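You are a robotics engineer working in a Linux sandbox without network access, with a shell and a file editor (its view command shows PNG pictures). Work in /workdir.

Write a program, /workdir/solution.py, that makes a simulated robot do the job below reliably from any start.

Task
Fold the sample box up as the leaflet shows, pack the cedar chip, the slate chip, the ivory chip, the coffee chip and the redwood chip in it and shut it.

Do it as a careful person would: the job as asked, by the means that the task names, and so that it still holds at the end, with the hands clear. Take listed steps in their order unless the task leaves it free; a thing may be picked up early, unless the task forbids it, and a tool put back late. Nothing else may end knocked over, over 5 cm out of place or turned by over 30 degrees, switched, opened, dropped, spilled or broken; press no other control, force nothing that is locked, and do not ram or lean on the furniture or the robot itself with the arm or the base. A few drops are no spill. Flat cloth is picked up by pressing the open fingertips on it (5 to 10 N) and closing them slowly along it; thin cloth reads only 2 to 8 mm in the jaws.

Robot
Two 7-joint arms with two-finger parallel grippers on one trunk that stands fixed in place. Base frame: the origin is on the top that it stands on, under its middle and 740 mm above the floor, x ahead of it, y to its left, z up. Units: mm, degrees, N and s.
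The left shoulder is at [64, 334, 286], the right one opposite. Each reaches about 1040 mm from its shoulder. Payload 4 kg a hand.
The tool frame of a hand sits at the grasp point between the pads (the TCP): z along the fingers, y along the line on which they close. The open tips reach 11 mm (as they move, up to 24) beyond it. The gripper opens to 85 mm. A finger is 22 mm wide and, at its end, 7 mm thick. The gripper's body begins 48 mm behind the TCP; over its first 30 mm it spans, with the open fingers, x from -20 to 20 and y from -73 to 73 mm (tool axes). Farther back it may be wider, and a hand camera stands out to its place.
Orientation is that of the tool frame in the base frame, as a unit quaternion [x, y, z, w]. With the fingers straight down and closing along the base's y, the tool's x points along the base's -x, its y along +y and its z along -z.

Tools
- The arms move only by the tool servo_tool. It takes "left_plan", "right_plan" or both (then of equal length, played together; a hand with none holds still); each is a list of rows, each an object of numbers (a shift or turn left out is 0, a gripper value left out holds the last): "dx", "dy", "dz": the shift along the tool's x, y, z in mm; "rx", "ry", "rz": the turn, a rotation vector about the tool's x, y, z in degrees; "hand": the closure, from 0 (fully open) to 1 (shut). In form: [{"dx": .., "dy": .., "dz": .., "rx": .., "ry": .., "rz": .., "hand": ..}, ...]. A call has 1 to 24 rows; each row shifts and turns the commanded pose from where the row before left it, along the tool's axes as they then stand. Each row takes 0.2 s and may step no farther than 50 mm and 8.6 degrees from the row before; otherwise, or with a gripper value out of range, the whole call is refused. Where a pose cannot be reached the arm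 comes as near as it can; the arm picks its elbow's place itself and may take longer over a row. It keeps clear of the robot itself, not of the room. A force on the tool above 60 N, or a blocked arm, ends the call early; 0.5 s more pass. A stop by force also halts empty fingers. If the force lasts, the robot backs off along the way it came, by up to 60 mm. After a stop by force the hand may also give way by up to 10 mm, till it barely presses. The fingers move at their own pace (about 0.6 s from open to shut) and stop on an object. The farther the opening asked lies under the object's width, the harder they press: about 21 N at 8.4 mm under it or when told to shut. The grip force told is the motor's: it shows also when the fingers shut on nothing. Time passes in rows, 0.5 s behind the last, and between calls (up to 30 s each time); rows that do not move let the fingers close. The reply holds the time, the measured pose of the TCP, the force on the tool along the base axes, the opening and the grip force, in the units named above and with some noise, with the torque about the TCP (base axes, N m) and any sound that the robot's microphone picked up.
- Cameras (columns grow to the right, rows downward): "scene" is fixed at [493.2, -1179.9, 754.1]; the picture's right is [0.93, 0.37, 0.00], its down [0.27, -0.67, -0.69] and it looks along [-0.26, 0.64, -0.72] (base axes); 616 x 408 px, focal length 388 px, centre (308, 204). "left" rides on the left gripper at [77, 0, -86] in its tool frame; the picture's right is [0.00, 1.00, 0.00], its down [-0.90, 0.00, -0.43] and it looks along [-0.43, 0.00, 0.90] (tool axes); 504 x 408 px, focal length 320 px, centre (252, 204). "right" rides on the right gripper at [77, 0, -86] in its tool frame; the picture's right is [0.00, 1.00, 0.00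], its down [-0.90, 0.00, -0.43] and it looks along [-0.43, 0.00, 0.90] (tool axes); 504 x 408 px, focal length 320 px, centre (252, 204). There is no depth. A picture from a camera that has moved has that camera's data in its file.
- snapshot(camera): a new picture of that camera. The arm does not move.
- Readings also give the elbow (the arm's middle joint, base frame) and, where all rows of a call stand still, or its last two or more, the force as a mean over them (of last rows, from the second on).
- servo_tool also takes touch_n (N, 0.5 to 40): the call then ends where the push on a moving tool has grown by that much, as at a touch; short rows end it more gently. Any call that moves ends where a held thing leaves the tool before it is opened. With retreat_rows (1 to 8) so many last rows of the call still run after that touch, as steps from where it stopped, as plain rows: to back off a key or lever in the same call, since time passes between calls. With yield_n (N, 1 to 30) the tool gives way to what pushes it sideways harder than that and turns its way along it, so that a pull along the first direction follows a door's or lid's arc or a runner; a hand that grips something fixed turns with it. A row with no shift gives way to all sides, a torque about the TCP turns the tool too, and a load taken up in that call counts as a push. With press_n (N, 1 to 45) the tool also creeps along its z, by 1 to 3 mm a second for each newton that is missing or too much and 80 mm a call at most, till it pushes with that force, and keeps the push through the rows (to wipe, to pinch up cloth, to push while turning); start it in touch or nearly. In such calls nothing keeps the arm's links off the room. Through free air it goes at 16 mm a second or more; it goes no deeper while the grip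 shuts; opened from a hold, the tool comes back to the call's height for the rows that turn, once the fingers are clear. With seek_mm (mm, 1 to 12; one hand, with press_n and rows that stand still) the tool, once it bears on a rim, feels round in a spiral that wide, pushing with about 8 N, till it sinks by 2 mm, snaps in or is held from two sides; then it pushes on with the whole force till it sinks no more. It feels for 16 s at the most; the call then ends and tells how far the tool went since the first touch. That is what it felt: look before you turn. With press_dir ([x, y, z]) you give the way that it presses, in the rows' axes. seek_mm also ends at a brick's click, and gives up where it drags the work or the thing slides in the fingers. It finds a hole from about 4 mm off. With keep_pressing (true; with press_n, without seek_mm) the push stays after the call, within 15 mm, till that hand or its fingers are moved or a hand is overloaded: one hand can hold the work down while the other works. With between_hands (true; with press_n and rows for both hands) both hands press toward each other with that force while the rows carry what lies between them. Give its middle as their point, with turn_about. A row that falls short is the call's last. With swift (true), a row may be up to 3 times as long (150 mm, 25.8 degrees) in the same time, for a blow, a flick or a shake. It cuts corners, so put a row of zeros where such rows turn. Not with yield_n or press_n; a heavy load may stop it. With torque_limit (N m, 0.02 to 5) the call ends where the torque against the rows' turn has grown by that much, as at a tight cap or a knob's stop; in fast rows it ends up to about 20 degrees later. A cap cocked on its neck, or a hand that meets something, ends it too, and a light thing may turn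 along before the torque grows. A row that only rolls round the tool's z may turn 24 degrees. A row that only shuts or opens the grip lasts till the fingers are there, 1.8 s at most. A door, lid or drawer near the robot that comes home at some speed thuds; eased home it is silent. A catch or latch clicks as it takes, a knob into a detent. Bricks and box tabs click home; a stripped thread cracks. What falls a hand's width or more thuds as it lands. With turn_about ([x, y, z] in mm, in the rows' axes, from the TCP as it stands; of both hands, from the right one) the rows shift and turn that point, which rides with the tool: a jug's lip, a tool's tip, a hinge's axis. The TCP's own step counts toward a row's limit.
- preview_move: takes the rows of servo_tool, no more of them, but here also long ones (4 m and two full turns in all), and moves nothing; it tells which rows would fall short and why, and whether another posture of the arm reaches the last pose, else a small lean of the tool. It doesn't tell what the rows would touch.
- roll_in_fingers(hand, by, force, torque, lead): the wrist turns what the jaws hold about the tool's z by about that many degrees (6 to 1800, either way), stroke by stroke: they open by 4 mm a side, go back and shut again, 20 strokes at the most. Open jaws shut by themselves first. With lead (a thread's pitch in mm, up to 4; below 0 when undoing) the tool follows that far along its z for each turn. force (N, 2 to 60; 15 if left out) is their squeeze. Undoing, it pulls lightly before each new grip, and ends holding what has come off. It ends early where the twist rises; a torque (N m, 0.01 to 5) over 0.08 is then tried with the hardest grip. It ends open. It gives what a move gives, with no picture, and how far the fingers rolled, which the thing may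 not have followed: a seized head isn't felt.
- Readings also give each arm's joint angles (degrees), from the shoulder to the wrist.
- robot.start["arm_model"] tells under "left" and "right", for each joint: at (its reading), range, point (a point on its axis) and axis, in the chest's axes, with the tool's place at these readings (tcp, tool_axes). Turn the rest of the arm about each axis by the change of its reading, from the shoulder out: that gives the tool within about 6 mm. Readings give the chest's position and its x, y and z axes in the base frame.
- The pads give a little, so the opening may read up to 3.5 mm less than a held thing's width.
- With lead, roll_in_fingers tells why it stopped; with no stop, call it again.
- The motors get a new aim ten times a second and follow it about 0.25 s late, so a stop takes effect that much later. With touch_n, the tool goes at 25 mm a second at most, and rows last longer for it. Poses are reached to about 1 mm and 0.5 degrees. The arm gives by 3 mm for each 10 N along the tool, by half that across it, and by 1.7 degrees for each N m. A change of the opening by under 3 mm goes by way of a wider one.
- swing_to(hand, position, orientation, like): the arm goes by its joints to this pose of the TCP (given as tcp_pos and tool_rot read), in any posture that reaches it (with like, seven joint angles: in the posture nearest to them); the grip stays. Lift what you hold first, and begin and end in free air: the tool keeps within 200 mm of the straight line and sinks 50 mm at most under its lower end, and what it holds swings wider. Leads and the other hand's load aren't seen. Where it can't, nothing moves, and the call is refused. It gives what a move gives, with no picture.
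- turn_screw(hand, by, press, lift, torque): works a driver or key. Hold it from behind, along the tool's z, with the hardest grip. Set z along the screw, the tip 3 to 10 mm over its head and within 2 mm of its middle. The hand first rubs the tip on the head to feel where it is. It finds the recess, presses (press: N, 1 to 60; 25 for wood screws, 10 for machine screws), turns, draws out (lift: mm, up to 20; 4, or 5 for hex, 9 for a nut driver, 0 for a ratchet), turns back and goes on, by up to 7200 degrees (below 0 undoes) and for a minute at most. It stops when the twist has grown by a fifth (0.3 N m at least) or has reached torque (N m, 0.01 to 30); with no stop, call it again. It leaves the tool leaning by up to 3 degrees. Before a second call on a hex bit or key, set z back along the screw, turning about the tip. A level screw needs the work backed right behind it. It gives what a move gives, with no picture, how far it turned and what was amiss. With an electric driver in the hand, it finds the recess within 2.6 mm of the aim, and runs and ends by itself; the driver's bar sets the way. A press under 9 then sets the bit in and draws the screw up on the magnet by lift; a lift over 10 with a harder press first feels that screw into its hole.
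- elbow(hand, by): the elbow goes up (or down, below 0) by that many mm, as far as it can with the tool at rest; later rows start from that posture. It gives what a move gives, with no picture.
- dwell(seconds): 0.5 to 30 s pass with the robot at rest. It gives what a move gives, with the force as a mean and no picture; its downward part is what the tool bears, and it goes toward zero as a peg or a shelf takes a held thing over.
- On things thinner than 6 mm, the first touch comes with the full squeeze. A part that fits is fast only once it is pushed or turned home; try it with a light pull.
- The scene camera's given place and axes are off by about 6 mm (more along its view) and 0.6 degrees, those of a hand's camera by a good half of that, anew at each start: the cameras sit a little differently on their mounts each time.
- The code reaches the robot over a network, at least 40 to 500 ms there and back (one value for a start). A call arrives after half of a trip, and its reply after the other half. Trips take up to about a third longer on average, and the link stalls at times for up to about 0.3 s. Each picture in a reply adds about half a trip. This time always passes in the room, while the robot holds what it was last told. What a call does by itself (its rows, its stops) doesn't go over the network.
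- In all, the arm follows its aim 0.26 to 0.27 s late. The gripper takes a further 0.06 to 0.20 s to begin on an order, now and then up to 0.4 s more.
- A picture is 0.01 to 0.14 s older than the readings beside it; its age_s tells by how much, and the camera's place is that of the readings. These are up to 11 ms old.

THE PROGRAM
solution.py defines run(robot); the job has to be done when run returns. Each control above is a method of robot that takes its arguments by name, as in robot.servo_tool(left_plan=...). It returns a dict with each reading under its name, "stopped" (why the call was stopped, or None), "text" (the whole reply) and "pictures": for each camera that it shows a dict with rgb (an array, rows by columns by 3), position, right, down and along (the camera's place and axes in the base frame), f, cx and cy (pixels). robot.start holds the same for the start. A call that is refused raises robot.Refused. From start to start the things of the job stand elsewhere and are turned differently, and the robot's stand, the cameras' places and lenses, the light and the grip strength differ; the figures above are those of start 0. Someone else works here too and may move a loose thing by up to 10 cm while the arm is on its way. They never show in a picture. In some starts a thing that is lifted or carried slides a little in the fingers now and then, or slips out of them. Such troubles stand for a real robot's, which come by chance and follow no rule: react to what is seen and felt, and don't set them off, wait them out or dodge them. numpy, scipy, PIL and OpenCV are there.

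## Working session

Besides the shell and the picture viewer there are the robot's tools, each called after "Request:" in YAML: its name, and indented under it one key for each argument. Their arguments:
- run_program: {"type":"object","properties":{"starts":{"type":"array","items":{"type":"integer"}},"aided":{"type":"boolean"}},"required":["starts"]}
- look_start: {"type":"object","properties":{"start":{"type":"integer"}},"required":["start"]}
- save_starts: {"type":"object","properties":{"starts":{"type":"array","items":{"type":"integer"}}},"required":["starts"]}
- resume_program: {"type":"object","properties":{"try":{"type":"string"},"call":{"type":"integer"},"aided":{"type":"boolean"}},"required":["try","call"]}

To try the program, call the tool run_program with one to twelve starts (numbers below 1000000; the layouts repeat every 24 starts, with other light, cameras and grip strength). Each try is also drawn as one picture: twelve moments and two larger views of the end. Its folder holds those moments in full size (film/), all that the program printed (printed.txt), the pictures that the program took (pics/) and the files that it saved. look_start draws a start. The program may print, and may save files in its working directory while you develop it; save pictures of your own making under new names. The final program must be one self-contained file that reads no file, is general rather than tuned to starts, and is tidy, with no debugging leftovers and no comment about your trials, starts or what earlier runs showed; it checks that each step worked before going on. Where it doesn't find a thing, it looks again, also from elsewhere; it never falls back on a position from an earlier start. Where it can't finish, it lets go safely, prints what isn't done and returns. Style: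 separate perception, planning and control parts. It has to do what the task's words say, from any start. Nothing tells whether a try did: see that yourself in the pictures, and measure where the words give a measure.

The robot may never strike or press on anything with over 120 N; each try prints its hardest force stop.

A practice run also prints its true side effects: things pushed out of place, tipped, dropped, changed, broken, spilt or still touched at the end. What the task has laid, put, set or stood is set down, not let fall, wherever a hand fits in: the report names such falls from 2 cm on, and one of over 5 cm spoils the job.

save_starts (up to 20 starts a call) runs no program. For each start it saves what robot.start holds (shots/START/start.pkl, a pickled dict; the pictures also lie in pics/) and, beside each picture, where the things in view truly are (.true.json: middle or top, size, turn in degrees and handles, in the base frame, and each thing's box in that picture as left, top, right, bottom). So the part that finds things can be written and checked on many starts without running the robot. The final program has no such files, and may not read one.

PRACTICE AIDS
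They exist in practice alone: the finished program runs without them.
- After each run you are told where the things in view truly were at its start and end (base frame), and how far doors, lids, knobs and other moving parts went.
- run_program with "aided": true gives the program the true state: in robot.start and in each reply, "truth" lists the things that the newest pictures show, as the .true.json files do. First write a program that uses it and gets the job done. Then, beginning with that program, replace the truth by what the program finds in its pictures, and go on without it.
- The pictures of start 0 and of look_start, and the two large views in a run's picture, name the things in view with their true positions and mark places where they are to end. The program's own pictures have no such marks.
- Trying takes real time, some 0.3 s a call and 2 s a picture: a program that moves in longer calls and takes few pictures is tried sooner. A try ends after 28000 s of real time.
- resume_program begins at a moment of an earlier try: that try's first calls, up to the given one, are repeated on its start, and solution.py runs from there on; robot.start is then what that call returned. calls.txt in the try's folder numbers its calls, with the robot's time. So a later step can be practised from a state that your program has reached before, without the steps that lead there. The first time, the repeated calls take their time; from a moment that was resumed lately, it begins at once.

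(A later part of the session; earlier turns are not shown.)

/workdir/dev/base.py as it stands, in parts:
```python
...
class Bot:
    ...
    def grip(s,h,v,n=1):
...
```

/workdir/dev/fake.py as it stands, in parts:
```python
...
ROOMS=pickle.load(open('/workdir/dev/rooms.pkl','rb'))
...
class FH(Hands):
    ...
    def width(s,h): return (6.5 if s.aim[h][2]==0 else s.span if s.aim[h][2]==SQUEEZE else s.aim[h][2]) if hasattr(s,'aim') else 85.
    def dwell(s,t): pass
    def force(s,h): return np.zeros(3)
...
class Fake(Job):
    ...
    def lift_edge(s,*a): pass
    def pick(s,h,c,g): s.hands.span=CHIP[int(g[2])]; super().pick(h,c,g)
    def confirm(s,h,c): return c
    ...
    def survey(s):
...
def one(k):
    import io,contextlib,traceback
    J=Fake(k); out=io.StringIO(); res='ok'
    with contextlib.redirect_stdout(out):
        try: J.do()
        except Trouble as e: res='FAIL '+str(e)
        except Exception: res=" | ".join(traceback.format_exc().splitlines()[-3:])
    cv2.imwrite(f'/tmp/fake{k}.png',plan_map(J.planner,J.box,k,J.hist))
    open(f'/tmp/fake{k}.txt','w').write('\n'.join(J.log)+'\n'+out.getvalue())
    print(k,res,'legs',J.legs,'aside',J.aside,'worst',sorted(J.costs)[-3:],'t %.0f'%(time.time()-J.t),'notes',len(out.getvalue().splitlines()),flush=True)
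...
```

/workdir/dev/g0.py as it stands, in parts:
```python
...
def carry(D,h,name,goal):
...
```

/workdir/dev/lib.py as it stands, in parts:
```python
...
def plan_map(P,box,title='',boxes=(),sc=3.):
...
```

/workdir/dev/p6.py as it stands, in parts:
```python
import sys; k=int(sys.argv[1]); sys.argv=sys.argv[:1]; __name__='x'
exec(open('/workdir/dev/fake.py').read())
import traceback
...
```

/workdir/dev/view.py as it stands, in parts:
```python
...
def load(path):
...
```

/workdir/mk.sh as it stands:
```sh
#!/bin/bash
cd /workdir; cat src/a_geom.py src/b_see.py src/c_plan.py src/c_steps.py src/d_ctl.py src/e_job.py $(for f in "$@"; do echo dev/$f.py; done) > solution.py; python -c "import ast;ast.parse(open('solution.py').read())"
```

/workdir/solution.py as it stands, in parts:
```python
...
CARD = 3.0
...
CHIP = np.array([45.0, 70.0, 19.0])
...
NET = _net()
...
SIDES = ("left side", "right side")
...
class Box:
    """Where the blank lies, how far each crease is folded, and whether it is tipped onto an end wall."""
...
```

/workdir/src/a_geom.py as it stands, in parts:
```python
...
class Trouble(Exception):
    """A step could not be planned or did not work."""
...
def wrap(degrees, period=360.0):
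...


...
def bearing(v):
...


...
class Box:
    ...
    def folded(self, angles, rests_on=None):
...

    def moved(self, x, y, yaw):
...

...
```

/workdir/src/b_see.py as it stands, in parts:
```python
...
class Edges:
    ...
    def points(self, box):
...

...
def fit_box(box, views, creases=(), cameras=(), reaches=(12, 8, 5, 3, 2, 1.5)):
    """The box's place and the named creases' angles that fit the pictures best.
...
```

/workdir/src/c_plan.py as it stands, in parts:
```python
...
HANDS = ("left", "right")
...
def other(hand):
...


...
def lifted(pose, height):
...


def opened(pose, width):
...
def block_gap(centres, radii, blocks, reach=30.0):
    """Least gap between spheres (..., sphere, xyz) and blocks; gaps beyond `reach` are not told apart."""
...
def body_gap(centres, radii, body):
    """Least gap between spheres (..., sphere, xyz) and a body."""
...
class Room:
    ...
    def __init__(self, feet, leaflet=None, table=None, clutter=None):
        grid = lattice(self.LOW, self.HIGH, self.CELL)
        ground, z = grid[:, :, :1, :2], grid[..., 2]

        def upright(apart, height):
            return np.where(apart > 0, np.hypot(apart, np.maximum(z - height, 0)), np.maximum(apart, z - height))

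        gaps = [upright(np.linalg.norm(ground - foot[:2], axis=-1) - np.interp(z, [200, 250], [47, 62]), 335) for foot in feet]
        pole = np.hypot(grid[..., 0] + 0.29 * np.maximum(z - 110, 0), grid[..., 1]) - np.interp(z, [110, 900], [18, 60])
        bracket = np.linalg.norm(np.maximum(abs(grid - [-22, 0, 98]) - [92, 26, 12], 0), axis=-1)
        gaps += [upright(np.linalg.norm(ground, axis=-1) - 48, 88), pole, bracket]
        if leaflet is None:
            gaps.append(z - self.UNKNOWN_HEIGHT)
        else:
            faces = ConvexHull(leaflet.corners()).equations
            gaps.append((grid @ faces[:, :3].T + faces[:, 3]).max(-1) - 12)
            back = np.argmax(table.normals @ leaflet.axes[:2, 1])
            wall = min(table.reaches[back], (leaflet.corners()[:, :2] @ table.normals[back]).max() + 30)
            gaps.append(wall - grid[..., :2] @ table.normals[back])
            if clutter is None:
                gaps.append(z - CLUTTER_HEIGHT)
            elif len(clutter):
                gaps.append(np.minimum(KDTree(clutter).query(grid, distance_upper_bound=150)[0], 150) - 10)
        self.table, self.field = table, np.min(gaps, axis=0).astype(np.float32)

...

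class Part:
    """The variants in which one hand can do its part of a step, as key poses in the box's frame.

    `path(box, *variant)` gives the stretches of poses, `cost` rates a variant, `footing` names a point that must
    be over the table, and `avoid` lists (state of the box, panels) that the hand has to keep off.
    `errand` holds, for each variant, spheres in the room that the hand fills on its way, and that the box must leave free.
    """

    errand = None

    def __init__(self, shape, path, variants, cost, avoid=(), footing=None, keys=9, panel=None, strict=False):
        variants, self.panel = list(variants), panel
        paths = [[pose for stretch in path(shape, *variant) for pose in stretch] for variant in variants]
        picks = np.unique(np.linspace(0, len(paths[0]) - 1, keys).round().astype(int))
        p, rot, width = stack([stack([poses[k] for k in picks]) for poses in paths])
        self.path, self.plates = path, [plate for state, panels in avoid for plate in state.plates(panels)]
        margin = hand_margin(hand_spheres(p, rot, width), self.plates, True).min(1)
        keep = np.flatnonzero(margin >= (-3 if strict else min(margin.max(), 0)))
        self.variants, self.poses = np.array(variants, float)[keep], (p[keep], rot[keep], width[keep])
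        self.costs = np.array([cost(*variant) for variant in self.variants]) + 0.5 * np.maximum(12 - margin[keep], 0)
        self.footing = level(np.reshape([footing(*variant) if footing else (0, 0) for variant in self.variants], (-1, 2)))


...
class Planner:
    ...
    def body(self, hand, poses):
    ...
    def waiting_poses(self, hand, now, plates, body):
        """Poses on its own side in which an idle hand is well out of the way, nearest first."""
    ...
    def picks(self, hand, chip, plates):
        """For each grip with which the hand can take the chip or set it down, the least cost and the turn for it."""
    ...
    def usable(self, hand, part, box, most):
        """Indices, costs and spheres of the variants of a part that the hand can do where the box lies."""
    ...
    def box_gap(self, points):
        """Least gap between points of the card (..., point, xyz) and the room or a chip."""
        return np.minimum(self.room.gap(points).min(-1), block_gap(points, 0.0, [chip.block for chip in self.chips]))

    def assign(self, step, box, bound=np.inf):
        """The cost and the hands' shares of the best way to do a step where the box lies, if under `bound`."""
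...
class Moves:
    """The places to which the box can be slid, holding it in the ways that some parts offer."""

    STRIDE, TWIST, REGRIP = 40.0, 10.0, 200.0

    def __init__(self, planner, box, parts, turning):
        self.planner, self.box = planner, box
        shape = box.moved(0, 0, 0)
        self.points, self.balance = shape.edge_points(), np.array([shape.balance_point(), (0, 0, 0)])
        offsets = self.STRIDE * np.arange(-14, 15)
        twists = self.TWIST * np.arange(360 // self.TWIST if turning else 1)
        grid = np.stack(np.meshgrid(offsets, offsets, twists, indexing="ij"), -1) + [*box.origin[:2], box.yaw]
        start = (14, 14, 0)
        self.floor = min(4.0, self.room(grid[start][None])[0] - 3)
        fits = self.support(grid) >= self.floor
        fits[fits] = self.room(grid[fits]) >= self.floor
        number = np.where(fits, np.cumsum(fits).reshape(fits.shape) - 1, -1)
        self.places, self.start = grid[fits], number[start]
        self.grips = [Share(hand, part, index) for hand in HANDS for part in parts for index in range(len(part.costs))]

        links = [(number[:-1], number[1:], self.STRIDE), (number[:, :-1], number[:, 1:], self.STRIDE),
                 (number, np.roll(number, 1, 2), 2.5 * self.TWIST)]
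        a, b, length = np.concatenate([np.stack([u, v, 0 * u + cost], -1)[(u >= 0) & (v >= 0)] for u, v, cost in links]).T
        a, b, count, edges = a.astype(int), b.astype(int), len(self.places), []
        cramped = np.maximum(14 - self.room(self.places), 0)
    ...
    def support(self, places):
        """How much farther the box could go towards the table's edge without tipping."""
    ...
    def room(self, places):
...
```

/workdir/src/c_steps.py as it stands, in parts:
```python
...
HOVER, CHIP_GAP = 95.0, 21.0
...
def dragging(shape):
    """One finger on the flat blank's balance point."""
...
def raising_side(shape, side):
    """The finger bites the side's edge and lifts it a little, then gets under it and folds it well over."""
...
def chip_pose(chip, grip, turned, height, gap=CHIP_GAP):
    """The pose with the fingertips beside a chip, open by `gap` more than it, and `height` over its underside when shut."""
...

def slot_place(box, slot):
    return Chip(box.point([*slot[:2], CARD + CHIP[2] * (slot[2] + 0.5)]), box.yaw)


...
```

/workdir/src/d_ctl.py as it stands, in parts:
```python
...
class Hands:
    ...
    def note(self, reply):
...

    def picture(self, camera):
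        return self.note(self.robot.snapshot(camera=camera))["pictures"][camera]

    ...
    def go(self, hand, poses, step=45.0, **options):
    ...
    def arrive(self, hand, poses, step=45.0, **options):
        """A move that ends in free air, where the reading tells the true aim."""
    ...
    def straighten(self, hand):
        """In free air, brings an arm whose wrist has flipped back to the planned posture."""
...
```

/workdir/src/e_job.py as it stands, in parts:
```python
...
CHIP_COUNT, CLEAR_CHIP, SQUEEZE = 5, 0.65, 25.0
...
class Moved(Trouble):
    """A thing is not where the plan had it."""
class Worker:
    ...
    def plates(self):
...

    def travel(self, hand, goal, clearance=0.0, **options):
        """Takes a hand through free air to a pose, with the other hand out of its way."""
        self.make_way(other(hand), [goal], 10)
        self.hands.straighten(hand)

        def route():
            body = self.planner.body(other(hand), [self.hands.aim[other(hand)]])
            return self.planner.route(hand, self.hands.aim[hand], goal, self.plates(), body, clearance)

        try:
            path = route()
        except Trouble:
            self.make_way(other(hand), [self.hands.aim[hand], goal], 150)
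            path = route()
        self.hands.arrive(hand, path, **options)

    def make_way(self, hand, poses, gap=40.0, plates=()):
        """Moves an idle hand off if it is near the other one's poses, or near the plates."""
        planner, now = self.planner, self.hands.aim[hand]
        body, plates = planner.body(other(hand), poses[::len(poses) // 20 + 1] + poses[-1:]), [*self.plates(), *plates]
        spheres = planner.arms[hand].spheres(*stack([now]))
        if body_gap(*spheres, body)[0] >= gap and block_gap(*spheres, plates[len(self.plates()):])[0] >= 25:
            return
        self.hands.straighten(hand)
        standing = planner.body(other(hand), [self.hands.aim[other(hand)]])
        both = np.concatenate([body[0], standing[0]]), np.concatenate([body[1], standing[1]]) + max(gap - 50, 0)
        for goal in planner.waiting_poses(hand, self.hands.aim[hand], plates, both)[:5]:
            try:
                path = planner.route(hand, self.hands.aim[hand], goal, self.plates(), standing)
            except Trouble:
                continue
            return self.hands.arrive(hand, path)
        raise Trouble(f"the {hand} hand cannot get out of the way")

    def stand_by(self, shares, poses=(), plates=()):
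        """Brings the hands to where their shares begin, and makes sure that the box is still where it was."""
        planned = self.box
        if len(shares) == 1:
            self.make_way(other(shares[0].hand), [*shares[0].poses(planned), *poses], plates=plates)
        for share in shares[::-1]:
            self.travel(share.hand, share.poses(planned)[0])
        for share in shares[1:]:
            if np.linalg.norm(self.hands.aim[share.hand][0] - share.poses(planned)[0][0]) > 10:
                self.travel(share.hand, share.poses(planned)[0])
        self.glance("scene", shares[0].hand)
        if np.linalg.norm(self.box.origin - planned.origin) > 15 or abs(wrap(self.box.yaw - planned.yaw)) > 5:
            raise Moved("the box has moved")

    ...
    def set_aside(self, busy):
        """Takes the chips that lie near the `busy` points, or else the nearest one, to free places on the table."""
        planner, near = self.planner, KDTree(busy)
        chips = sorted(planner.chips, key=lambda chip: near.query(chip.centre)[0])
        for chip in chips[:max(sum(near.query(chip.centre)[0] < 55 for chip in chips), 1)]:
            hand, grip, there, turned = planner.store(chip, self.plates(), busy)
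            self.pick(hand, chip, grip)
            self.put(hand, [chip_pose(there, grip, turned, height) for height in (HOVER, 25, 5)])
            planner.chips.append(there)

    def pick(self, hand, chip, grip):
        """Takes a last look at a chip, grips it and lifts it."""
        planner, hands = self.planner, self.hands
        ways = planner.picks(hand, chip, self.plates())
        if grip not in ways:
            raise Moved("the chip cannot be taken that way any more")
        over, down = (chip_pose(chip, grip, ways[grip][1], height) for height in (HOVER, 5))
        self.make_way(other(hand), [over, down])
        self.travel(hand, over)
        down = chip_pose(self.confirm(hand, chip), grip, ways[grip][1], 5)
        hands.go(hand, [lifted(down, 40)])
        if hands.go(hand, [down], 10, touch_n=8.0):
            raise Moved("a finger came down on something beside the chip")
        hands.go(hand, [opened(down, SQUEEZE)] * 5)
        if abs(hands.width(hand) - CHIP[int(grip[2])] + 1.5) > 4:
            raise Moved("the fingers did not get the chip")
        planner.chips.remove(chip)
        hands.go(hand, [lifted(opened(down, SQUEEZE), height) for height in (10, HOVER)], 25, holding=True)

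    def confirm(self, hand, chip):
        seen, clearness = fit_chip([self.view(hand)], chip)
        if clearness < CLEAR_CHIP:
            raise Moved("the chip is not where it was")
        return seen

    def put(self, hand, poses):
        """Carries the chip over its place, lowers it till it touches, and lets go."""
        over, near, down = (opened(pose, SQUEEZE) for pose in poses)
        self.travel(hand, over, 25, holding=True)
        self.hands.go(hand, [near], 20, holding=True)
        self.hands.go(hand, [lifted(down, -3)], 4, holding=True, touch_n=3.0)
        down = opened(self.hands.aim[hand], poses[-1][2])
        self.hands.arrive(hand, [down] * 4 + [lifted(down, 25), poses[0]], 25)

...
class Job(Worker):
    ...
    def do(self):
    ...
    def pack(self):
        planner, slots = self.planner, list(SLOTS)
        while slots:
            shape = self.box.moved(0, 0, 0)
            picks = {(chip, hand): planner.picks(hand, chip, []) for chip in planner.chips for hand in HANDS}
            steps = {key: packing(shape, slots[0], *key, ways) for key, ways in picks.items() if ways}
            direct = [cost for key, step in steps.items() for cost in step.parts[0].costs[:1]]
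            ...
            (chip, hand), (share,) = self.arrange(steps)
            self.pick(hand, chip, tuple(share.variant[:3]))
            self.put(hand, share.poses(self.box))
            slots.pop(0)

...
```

```bash
cd /workdir && python - <<'E'
p='src/e_job.py'; s=open(p).read()
a=s.index("    def travel("); b=s.index("    def make_way(")
s=s[:a]+'''    def standing(self, hand):
        return self.planner.body(hand, [self.hands.aim[hand]])

    def travel(self, hand, goal, load=0.0):
        """Takes a hand through free air to a pose, with the other hand out of its way."""
        def route(body):
            return self.planner.route(hand, self.hands.aim[hand], goal, self.plates(), body, load)

        self.hands.straighten(hand)
        path = None
        if body_gap(*self.planner.body(hand, [goal]), self.standing(other(hand))) > 10:
            with contextlib.suppress(Trouble):
                path = route(self.standing(other(hand)))
        if not path:
            self.make_way(other(hand), route(None))
            path = route(self.standing(other(hand)))
        self.hands.arrive(hand, path, holding=load > 0)

'''+s[b:]
a=s.index("    def make_way("); b=s.index("    def stand_by(")
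s=s[:a]+'''    def make_way(self, hand, poses, plates=()):
        """Moves an idle hand off if it is near the other one's poses, or near the plates."""
        planner, spheres = self.planner, self.standing(hand)
        poses = poses[::len(poses) // 20 + 1] + poses[-1:]
        if body_gap(*spheres, planner.body(other(hand), poses)) >= 40 and block_gap(*spheres, plates) >= 25:
            return
        self.hands.straighten(hand)
        now, busy = self.hands.aim[hand], planner.body(other(hand), poses + [self.hands.aim[other(hand)]])
        for goal in planner.waiting_poses(hand, now, [*self.plates(), *plates], busy)[:12:3]:
            try:
                path = planner.route(hand, now, goal, self.plates(), self.standing(other(hand)))
            except Trouble:
                continue
            return self.hands.arrive(hand, path)
        raise Trouble(f"the {hand} hand cannot get out of the way")

'''+s[b:]
s=s.replace('''            self.pick(hand, chip, grip)
            self.put(hand, [chip_pose(there, grip, turned, height) for height in (HOVER, 25, 5)])
''','''            self.carry(hand, chip, grip, chip_path(there, grip, turned))
''')
a=s.index("    def pick("); b=s.index("    def confirm(")
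s=s[:a]+'''    def carry(self, hand, chip, grip, poses):
        """Takes a chip from the table to where the poses lead, or else back to where it lay."""
        ways = self.planner.picks(hand, chip, self.plates())
        if grip not in ways:
            raise Moved("the chip cannot be taken that way any more")
        path = chip_path(chip, grip, ways[grip][1])
        self.make_way(other(hand), path + poses)
        self.travel(hand, path[0])
        path = chip_path(self.confirm(hand, chip), grip, ways[grip][1])
        self.pick(hand, path, CHIP[int(grip[2])])
        self.planner.chips.remove(chip)
        try:
            self.hands.go(hand, [opened(pose, SQUEEZE) for pose in path[-2::-1]], 25, holding=True)
            self.put(hand, poses)
        except Trouble:
            if self.hands.holds(hand):
                self.put(hand, path)
                self.planner.chips.append(chip)
            raise

    def pick(self, hand, path, span):
        hands = self.hands
        hands.go(hand, [lifted(path[-1], 35)])
        if hands.go(hand, path[-1:], 10, touch_n=8.0):
            raise Moved("a finger came down on something beside the chip")
        hands.go(hand, [opened(path[-1], SQUEEZE)] * 5)
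        if abs(hands.width(hand) - span + 1.5) > 4:
            raise Moved("the fingers did not get the chip")

'''+s[b:]
s=s.replace("self.travel(hand, over, 25, holding=True)","self.travel(hand, over, 50.0)")
s=s.replace('''            self.pick(hand, chip, tuple(share.variant[:3]))
            self.put(hand, share.poses(self.box))
''','''            self.carry(hand, chip, tuple(share.variant[:3]), share.poses(self.box))
''')
s=s.replace("        while slots:\n","        while slots and planner.chips:\n")
open(p,'w').write(s)
p='src/c_steps.py'; s=open(p).read()
s=s.replace('''def slot_place(''','''def chip_path(chip, grip, turned):
    return [chip_pose(chip, grip, turned, height) for height in (HOVER, 25, 5)]


def slot_place(''')
open(p,'w').write(s)
p='src/d_ctl.py'; s=open(p).read()
s=s.replace('''    def picture(self''','''    def holds(self, hand):
        """Whether the fingers press on something thicker than card."""
        return self.width(hand) > max(self.aim[hand][2] + 8, 15) and self.reading[hand + "_gripper_force"] > 5

    def picture(self''')
open(p,'w').write(s)
p='dev/fake.py'; s=open(p).read()
s=s.replace("def pick(s,h,c,g): s.hands.span=CHIP[int(g[2])]; super().pick(h,c,g)","def pick(s,h,p,span): s.hands.span=span; super().pick(h,p,span)").replace("    def dwell(","    def holds(s,h): return s.aim[h][2]==SQUEEZE\n    def dwell(")
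s=s.replace("        try: J.do()","        import signal; signal.signal(signal.SIGALRM,lambda *a:1/0); signal.alarm(200)\n        try: J.do()")
open(p,'w').write(s)
E
time python dev/fake.py 1 15 4 17
```

```text
1 ok legs 12 aside 3 worst [(21, 'lfe'), (21, 'rs'), (34, 'ls')] t 62 notes 0
4 FAIL the left side is not folded: there is no place on the table for this step legs 0 aside 0 worst [] t 11 notes 3
15 ok legs 11 aside 3 worst [(26, 'iw'), (30, 'ls'), (38, 'rs')] t 74 notes 0
17 ok legs 13 aside 0 worst [(30, 'iw'), (36, 'ls'), (43, 'rs')] t 57 notes 0
real	2m10.472s
user	3m5.409s
sys	0m11.627s
```

```bash
cd /workdir && cat > dev/p7.py <<'E'
import sys; k=int(sys.argv[1]); sys.argv=sys.argv[:1]; __name__='x'
exec(open('/workdir/dev/fake.py').read())
J=Fake(k); J.survey(); P=J.planner; b=J.box; sh=b.moved(0,0,0); chips=P.chips; P.chips=[]
m=Moves(P,b,[dragging(sh)],False); print(b.origin,b.yaw,'floor',m.floor,len(m.places),np.isfinite(m.costs).sum(),ROOMS[k]['leaf'])
st=[raising_side(sh,s) for s in SIDES]; far='right' if b.origin[1]>0 else 'left'
d=np.linalg.norm(m.places[:,:2]-P.arms[far].foot[:2],axis=1)
for i in [i for i in np.argsort(d) if np.isfinite(m.costs[i])][:14]:
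    x=b.moved(*m.places[i]); print(m.places[i],'d %.0f room %.0f c %.0f'%(d[i],m.room(m.places[i][None])[0],m.costs[i]),[(round(P.box_gap(x.origin+s.swept@x.axes.T)),len(P.usable(other(far),s.parts[0],x,150)[0]),len(P.usable(far,s.parts[1],x,400)[0]),P.assign(s,x)[0]) for s in st])
P.chips=chips; cv2.imwrite('pics/a.png',plan_map(P,b,k,sc=2.))
E
python dev/p7.py 4
```

```text
[141. 637.   0.] 155.0 floor -33.802001953125 284 192 (array([381., 645.]), np.float64(-82.0))
[341.  77. 155.] d 494 room -6 c 477 [(-6, 60, 198, inf), (-6, 0, 285, inf)]
[381.  77. 155.] d 518 room -6 c 485 [(-6, 26, 286, inf), (-6, 0, 324, inf)]
[341. 117. 155.] d 528 room -6 c 461 [(-6, 60, 202, inf), (-6, 0, 293, inf)]
[421.  77. 155.] d 544 room -6 c 499 [(-6, 4, 332, inf), (-6, 0, 329, inf)]
[381. 117. 155.] d 550 room -6 c 468 [(-6, 22, 305, inf), (-6, 0, 329, inf)]
[341. 157. 155.] d 562 room -6 c 435 [(-6, 60, 253, inf), (-6, 0, 304, inf)]
[461.  77. 155.] d 571 room -25 c 529 [(-5, 0, 325, inf), (-25, 16, 326, inf)]
[421. 117. 155.] d 574 room -6 c 483 [(-6, 4, 339, inf), (-6, 0, 334, inf)]
[301. 197. 155.] d 579 room -6 c 434 [(-6, 67, 223, inf), (-6, 0, 263, inf)]
[381. 157. 155.] d 583 room -6 c 451 [(-6, 21, 323, inf), (-6, 0, 335, inf)]
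[341. 197. 155.] d 597 room -6 c 416 [(-6, 62, 300, inf), (-6, 0, 325, inf)]
[461. 117. 155.] d 600 room -25 c 512 [(-6, 0, 340, inf), (-25, 14, 334, inf)]
[261. 237. 155.] d 601 room -7 c 435 [(-7, 71, 234, inf), (-7, 0, 252, inf)]
[421. 157. 155.] d 606 room -6 c 466 [(-6, 3, 349, inf), (-6, 0, 345, inf)]
```

View /workdir/pics/a.png

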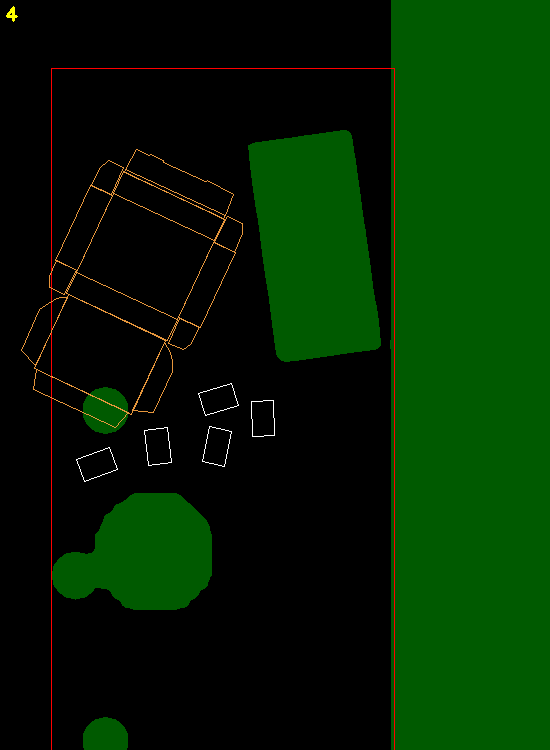

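```bash
cd /workdir && python - <<'E'
p='src/c_plan.py'; s=open(p).read()
s=s.replace('''        gaps = [upright(np.linalg.norm(ground - foot[:2], axis=-1) - np.interp(z, [200, 250], [47, 62]), 335) for foot in feet]
''','''        bases = [upright(np.linalg.norm(ground - foot[:2], axis=-1) - np.interp(z, [200, 250], [47, 62]), 335) for foot in feet]
''').replace("        gaps += [upright(np.linalg.norm(ground, axis=-1) - 48, 88), pole, bracket]","        gaps = [upright(np.linalg.norm(ground, axis=-1) - 48, 88), pole, bracket]")
a=s.index("        self.table, self.field = "); b=s.index("class Part:")
s=s[:a]+'''        self.table, self.field = table, np.min(gaps + bases, axis=0).astype(np.float32)
        self.flat_field = np.min(gaps + [np.maximum(base, 8) for base in bases], axis=0).astype(np.float32)

    def gap(self, points, card=False):
        """The distance to the nearest thing; `card` that lies flat just passes under the arms' bases."""
        cells = np.moveaxis((points - self.LOW) / self.CELL, -1, 0)
        gaps = ndimage.map_coordinates(self.field, cells, order=1, mode="nearest")
        if card:
            flat = (points[..., 2] < CARD + 1) & (gaps < 8)
            gaps[flat] = ndimage.map_coordinates(self.flat_field, cells[:, flat], order=1, mode="nearest")
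        return gaps


'''+s[b:]
s=s.replace("np.minimum(self.room.gap(points).min(-1), block_gap(points, 0.0,","np.minimum(self.room.gap(points, True).min(-1), block_gap(points, 0.0,")
s=s.replace('''        self.floor = min(4.0, self.room(grid[start][None])[0] - 3)
        fits = self.support(grid) >= self.floor
        fits[fits] = self.room(grid[fits]) >= self.floor
''','''        gone = np.linalg.norm(wrap(grid - grid[start], np.array([1e6, 1e6, 360])) * [1, 1, 3], axis=-1)
        floor = np.minimum(4.0, self.room(grid[start][None])[0] - 3 + 0.2 * np.maximum(gone - self.STRIDE, 0))
        fits = self.support(grid) >= floor
        fits[fits] = self.room(grid[fits]) >= floor[fits]
''')
open(p,'w').write(s)
E
sed -i "s/'floor',m.floor,//" dev/p7.py; python dev/p7.py 4
```

```text
[141. 637.   0.] 155.0 52 42 (array([381., 645.]), np.float64(-82.0))
[ 21. 557. 155.] d 888 room 8 c 40 [(8, 10, 6, inf), (8, 0, 21, inf)]
[ 61. 597. 155.] d 927 room 8 c 28 [(8, 26, 7, np.float64(266.22114327499634)), (8, 0, 25, inf)]
[ 21. 597. 155.] d 928 room 8 c 33 [(8, 20, 2, np.float64(377.0291899522526)), (8, 0, 13, inf)]
[101. 597. 155.] d 928 room 8 c 22 [(8, 30, 15, np.float64(255.63118056355182)), (8, 0, 54, inf)]
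[141. 597. 155.] d 930 room 8 c 16 [(8, 36, 36, np.float64(136.8733497599033)), (8, 30, 58, np.float64(46.659746470337616))]
[ 61. 637. 155.] d 967 room 8 c 21 [(8, 30, 0, inf), (8, 0, 7, inf)]
[ 21. 637. 155.] d 968 room 8 c 27 [(8, 26, 0, inf), (8, 0, 0, inf)]
[101. 637. 155.] d 968 room 8 c 16 [(8, 36, 3, np.float64(289.80818594068944)), (8, 0, 19, inf)]
[141. 637. 155.] d 970 room 8 c 0 [(8, 41, 10, np.float64(202.91875407561838)), (8, 34, 18, np.float64(62.08291423739618))]
[ 61. 677. 155.] d 1007 room 8 c 27 [(8, 38, 0, inf), (8, 0, 2, inf)]
[ 21. 677. 155.] d 1008 room 8 c 32 [(8, 34, 0, inf), (8, 0, 0, inf)]
[101. 677. 155.] d 1008 room 8 c 21 [(8, 42, 1, np.float64(304.96756210327146)), (8, 0, 3, inf)]
[141. 677. 155.] d 1010 room 8 c 16 [(8, 44, 0, inf), (8, 40, 1, np.float64(190.6389048675568))]
[ 61. 717. 155.] d 1047 room 28 c 28 [(28, 44, 0, inf), (28, 0, 0, inf)]
```

```bash
cd /workdir && python - <<'E'
p='src/c_plan.py'; s=open(p).read()
s=s.replace("    STRIDE, TWIST, REGRIP = 40.0, 10.0, 200.0","    TWIST, REGRIP = 10.0, 200.0").replace("self.planner, self.box = planner, box\n","self.planner, self.box, self.stride = planner, box, 40.0 if turning else 20.0\n").replace("self.STRIDE","self.stride")
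open(p,'w').write(s)
E
cat > dev/aid.py <<'E'

import pickle,time,traceback,os
np.set_printoptions(precision=1,suppress=True,linewidth=250)
AB=lambda n:''.join(w[0] for w in n.split()) if n!='lid' else 'lid'
class Dev(Job):
    CHEAT=True
    def __init__(s,robot):
        super().__init__(robot); s.T={}; s.fresh=set(); note=s.hands.note; s.n=-1; s.k=0; s.maxf={h:0 for h in HANDS}; s.t0=time.process_time()
        def n2(rep):
            s.n+=1
            for t in rep.get('truth',[]) or []: s.T[t['name']]=t; s.fresh.add(t['name'])
            if rep.get('stopped') and 'touch' not in rep['stopped']: print(f'  [{s.n}] STOP',rep['stopped'])
            for l in rep['text'].splitlines():
                if s.n and ('heard' in l or 'short' in l or 'reach' in l): print(f'  [{s.n}] TEXT',l[:200])
            for h in HANDS:
                if h+'_force' in rep: s.maxf[h]=max(s.maxf[h],np.linalg.norm(rep[h+'_force']))
            return note(rep)
        s.hands.note=n2; n2(robot.start)
        for name in 'raise_side turn_ear tilt square roll clinch crimp flatten crease_lid tuck press_lid slide carry set_aside'.split(): setattr(s,name,s.traced(name,getattr(s,name)))
    def traced(s,name,f):
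        def g(*a):
            s.save(); s.maxf={h:0 for h in HANDS}
            d=[x if isinstance(x,str) else (x.hand[0],x.variant.astype(int).tolist()) if isinstance(x,Share) else x if isinstance(x,tuple) else x.centre if isinstance(x,Chip) else x[-1] if name=='slide' else '' for x in a]
            print(f'[{s.n}] {name}',*d,flush=True); r=f(*a); print(f'    -> F {s.maxf["left"]:.0f} {s.maxf["right"]:.0f} |',s.angles(),flush=True); return r
        return g
    def true_angles(s): return {p:abs(s.T['sample box '+p]['now'])*np.sign(s.T['sample box '+p]['now']) for p in NET if 'sample box '+p in s.T and 'now' in s.T['sample box '+p]}
    def angles(s): return ' '.join(f'{AB(p)}{a:.0f}' for p,a in s.true_angles().items() if abs(a)>2)
    def save(s):
        r=s.planner.room; b=s.box
        pickle.dump(dict(box=(b.origin,b.yaw,b.angles),chips=[(c.centre,c.yaw) for c in s.planner.chips],mounts=s.mounts,T=s.T,aim=s.hands.aim,extra=s.extra()),open(f'state{s.n}.pkl','wb'))
    def extra(s): return {k:getattr(s,k) for k in ('packed','done') if hasattr(s,k)}
    def view(s,camera,picture=None):
        picture=picture or s.hands.picture(camera); v=super().view(camera,picture); v.picture=picture; return v
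    def packv(s,views): return [(v.camera,{k:(cv2.imencode('.png',x)[1] if k=='rgb' else x) for k,x in v.picture.items()},v.body) for v in views]
    def surveyed(s,views):
        pickle.dump(dict(views=s.packv(views),T=s.T,box=(s.box.origin,s.box.yaw),leaflet=(s.leaflet.origin,bearing(s.leaflet.axes[:,0]))),open('survey.pkl','wb'))
        super().surveyed(views); t=s.T.get('sample box'); P=s.planner
        pickle.dump(dict(room=(P.room.field,P.room.flat_field,P.room.table.yaw,P.room.table.reaches),colours=s.table_colours,leaflet=(s.leaflet.origin,bearing(s.leaflet.axes[:,0]))),open('room.pkl','wb'))
        TC=[v['centre'] for n,v in s.T.items() if 'chip' in n]
        if t: print('survey',len(views),(s.box.origin-t['centre'])[:2],'%.1f'%wrap(s.box.yaw-t['yaw']),P.room.table.yaw,P.room.table.reaches,[round(min(np.linalg.norm((c.centre-x)[:2]) for x in TC)) for c in P.chips])
    def locate(s,views,creases=()):
        b=s.box; s.k+=1; t=s.T.get('sample box')
        pickle.dump(dict(views=s.packv(views),box=(b.origin,b.yaw,b.angles,b.rests_on),creases=creases,T=s.T,fresh=s.fresh,mounts=s.mounts,n=s.n),open(f'loc{s.n:04d}.pkl','wb')); s.fresh=set()
        if not s.CHEAT:
            super().locate(views,creases)
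            if t and b.rests_on=='base':
                A=s.true_angles(); e=(s.box.origin-t['centre'])[:2]; y=wrap(s.box.yaw-t['yaw']); ea={AB(c):round(s.box.angles[c]-A[c]) for c in creases if c in A and abs(s.box.angles[c]-A[c])>4}
                if np.linalg.norm(e)>2.5 or abs(y)>1.3 or ea: print(f'  [{s.n}] SEE err',e,'%.1f'%y,ea)
            return
        if b.rests_on!='base': return
        A=s.true_angles(); s.box=Box(t['centre'],t['yaw'],b.angles|{c:A[c] for c in creases})
        e=s.box.origin-b.origin
        if np.linalg.norm(e)>8 or abs(wrap(s.box.yaw-b.yaw))>3: print(f'  [{s.n}] box shifted',e[:2],'%.0f'%wrap(s.box.yaw-b.yaw))
def run(robot):
    J=Dev(robot)
    try: J.do(); print('DONE')
    except Exception: print(f'[{J.n}] FAIL',traceback.format_exc()[-900:])
    print('calls',J.n,'cpu %.0f'%(time.process_time()-J.t0),J.angles())
E
python -c "
import pickle
d=pickle.load(open('/workdir/runs/077_start2/survey.pkl','rb'))['T']
print(d['sample box']); print(d['sample box lid']); print([n for n in d])"; python dev/fake.py > /tmp/fakeall.txt 2>&1 &
sleep 1
```

```text
{'name': 'sample box', 'centre': [285.0, -547.0, 2.0], 'size': [223.0, 173.0, 3.0], 'yaw': -179.0, 'tilt': 0, 'foot_top_z': [0.0, 3.0]}
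{'name': 'sample box lid', 'centre': [289.0, -763.0, 2.0], 'moves': 'turns', 'axis': [-1.0, -0.02, 0.0], 'pivot': [287.0, -681.0, 2.0], 'now': 0.0, 'shut_open': [90.0, 0.0]}
['sample box', 'cedar chip', 'sample box inside', 'slate chip', 'ivory chip', 'coffee chip', 'redwood chip', 'sample box left side', 'sample box left back ear', 'sample box left front ear', 'sample box left lid wing', 'sample box back wall', 'sample box front wall', 'sample box lid', 'sample box wall top', 'sample box inner wall', 'sample box right side', 'sample box right back ear', 'sample box right lid wing', 'sample box right front ear', 'sample box lid flap', 'leaflet', 'green t-shirt']
```

```bash
cd /workdir && grep -n "now" dev/g0.py | head -5; python - <<'E'
p='dev/aid.py'; s=open(p).read()
s=s.replace('''        A=s.true_angles(); s.box=Box(t['centre'],t['yaw'],b.angles|{c:A[c] for c in creases})
''','''        A=s.true_angles(); s.box=Box(t['centre'],t['yaw'],b.angles|{c:A[c] for c in creases})
        f=fit_box(s.box.folded(A),views,reaches=(4,3,2,1.5))
        if np.linalg.norm(f.origin-s.box.origin)<2 and abs(wrap(f.yaw-s.box.yaw))<1: s.box=s.box.moved(*f.origin[:2],f.yaw)
''')
open(p,'w').write(s)
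E
sleep 420; cat /tmp/fakeall.txt
```

```text
379:    D.known=dict.fromkeys(D.quiet,89.)|{'back wall':24,'left lid wing':80,'right lid wing':80,'lid flap':83}; D.look('scene','right','left'); return D
0 ok legs 10 aside 0 worst [(31, 'rfe'), (32, 'ls'), (32, 'rs')] t 45 notes 0
1 ok legs 12 aside 1 worst [(30, 'chip'), (37, 'ls'), (50, 'iw')] t 66 notes 0
2 ok legs 12 aside 0 worst [(22, 'iw'), (27, 'rfe'), (32, 'ls')] t 60 notes 0
3 ok legs 10 aside 0 worst [(22, 'chip'), (40, 'rs'), (50, 'ls')] t 42 notes 0
5 ok legs 11 aside 0 worst [(21, 'rs'), (24, 'rfe'), (30, 'ls')] t 44 notes 0
4 ok legs 11 aside 4 worst [(43, 'lfe'), (53, 'ls'), (62, 'rs')] t 85 notes 0
6 ok legs 11 aside 0 worst [(15, 'lbe'), (20, 'rs'), (30, 'ls')] t 41 notes 0
7 ok legs 12 aside 0 worst [(17, 'lf'), (22, 'rs'), (39, 'ls')] t 40 notes 0
8 ok legs 10 aside 0 worst [(25, 'iw'), (27, 'rfe'), (59, 'ls')] t 37 notes 0
10 ok legs 12 aside 0 worst [(21, 'chip'), (26, 'ls'), (36, 'rs')] t 34 notes 0
9 ok legs 12 aside 3 worst [(16, 'chip'), (16, 'ls'), (19, 'lf')] t 45 notes 0
11 ok legs 10 aside 0 worst [(20, 'chip'), (24, 'rs'), (25, 'ls')] t 31 notes 0
12 ok legs 10 aside 0 worst [(28, 'iw'), (28, 'ls'), (33, 'rfe')] t 41 notes 0
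14 ok legs 10 aside 0 worst [(16, 'rbe'), (20, 'rlw'), (22, 'ls')] t 34 notes 0
13 ok legs 12 aside 0 worst [(17, 'chip'), (19, 'rfe'), (52, 'rs')] t 59 notes 1
16 ok legs 9 aside 3 worst [(18, 'chip'), (21, 'rbe'), (37, 'rs')] t 45 notes 0
15 ok legs 11 aside 3 worst [(20, 'iw'), (22, 'rfe'), (36, 'ls')] t 58 notes 0
```

```bash
cd /workdir && grep -n "'now'\|\"now\"" -r dev/*.py dev/old/*.py | head -4 | cut -c1-220; sleep 100; tail -n 7 /tmp/fakeall.txt; ./mk.sh aid
```

```text
dev/aid.py:26:    def true_angles(s): return {p:abs(s.T['sample box '+p]['now'])*np.sign(s.T['sample box '+p]['now']) for p in NET if 'sample box '+p in s.T and 'now' in s.T['sample box '+p]}
dev/base.py:61:        print({k[11:]:t['now'] for k,t in s.truth.items() if 'now' in t}, {k:s.truth['sample box'][k] for k in ('centre','yaw','tilt')} if 'sample box' in s.truth else None)
dev/e3.py:16:            a=T.get('sample box right side',{}).get('now')
dev/e3.py:28:        top=b.truth['sample box right side']['now']
15 ok legs 11 aside 3 worst [(20, 'iw'), (22, 'rfe'), (36, 'ls')] t 58 notes 0
17 ok legs 13 aside 0 worst [(30, 'iw'), (36, 'ls'), (41, 'rs')] t 45 notes 0
18 ok legs 9 aside 5 worst [(24, 'rs'), (27, 'rfe'), (54, 'ls')] t 61 notes 0
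19 ok legs 9 aside 0 worst [(25, 'ls'), (27, 'lbe'), (47, 'rs')] t 41 notes 0
20 ok legs 9 aside 0 worst [(21, 'rfe'), (27, 'lbe'), (40, 'ls')] t 35 notes 0
21 ok legs 10 aside 0 worst [(22, 'ls'), (29, 'iw'), (60, 'rs')] t 36 notes 0
22 ok legs 5 aside 0 worst [(20, 'rlw'), (21, 'iw'), (24, 'rs')] t 22 notes 0
```

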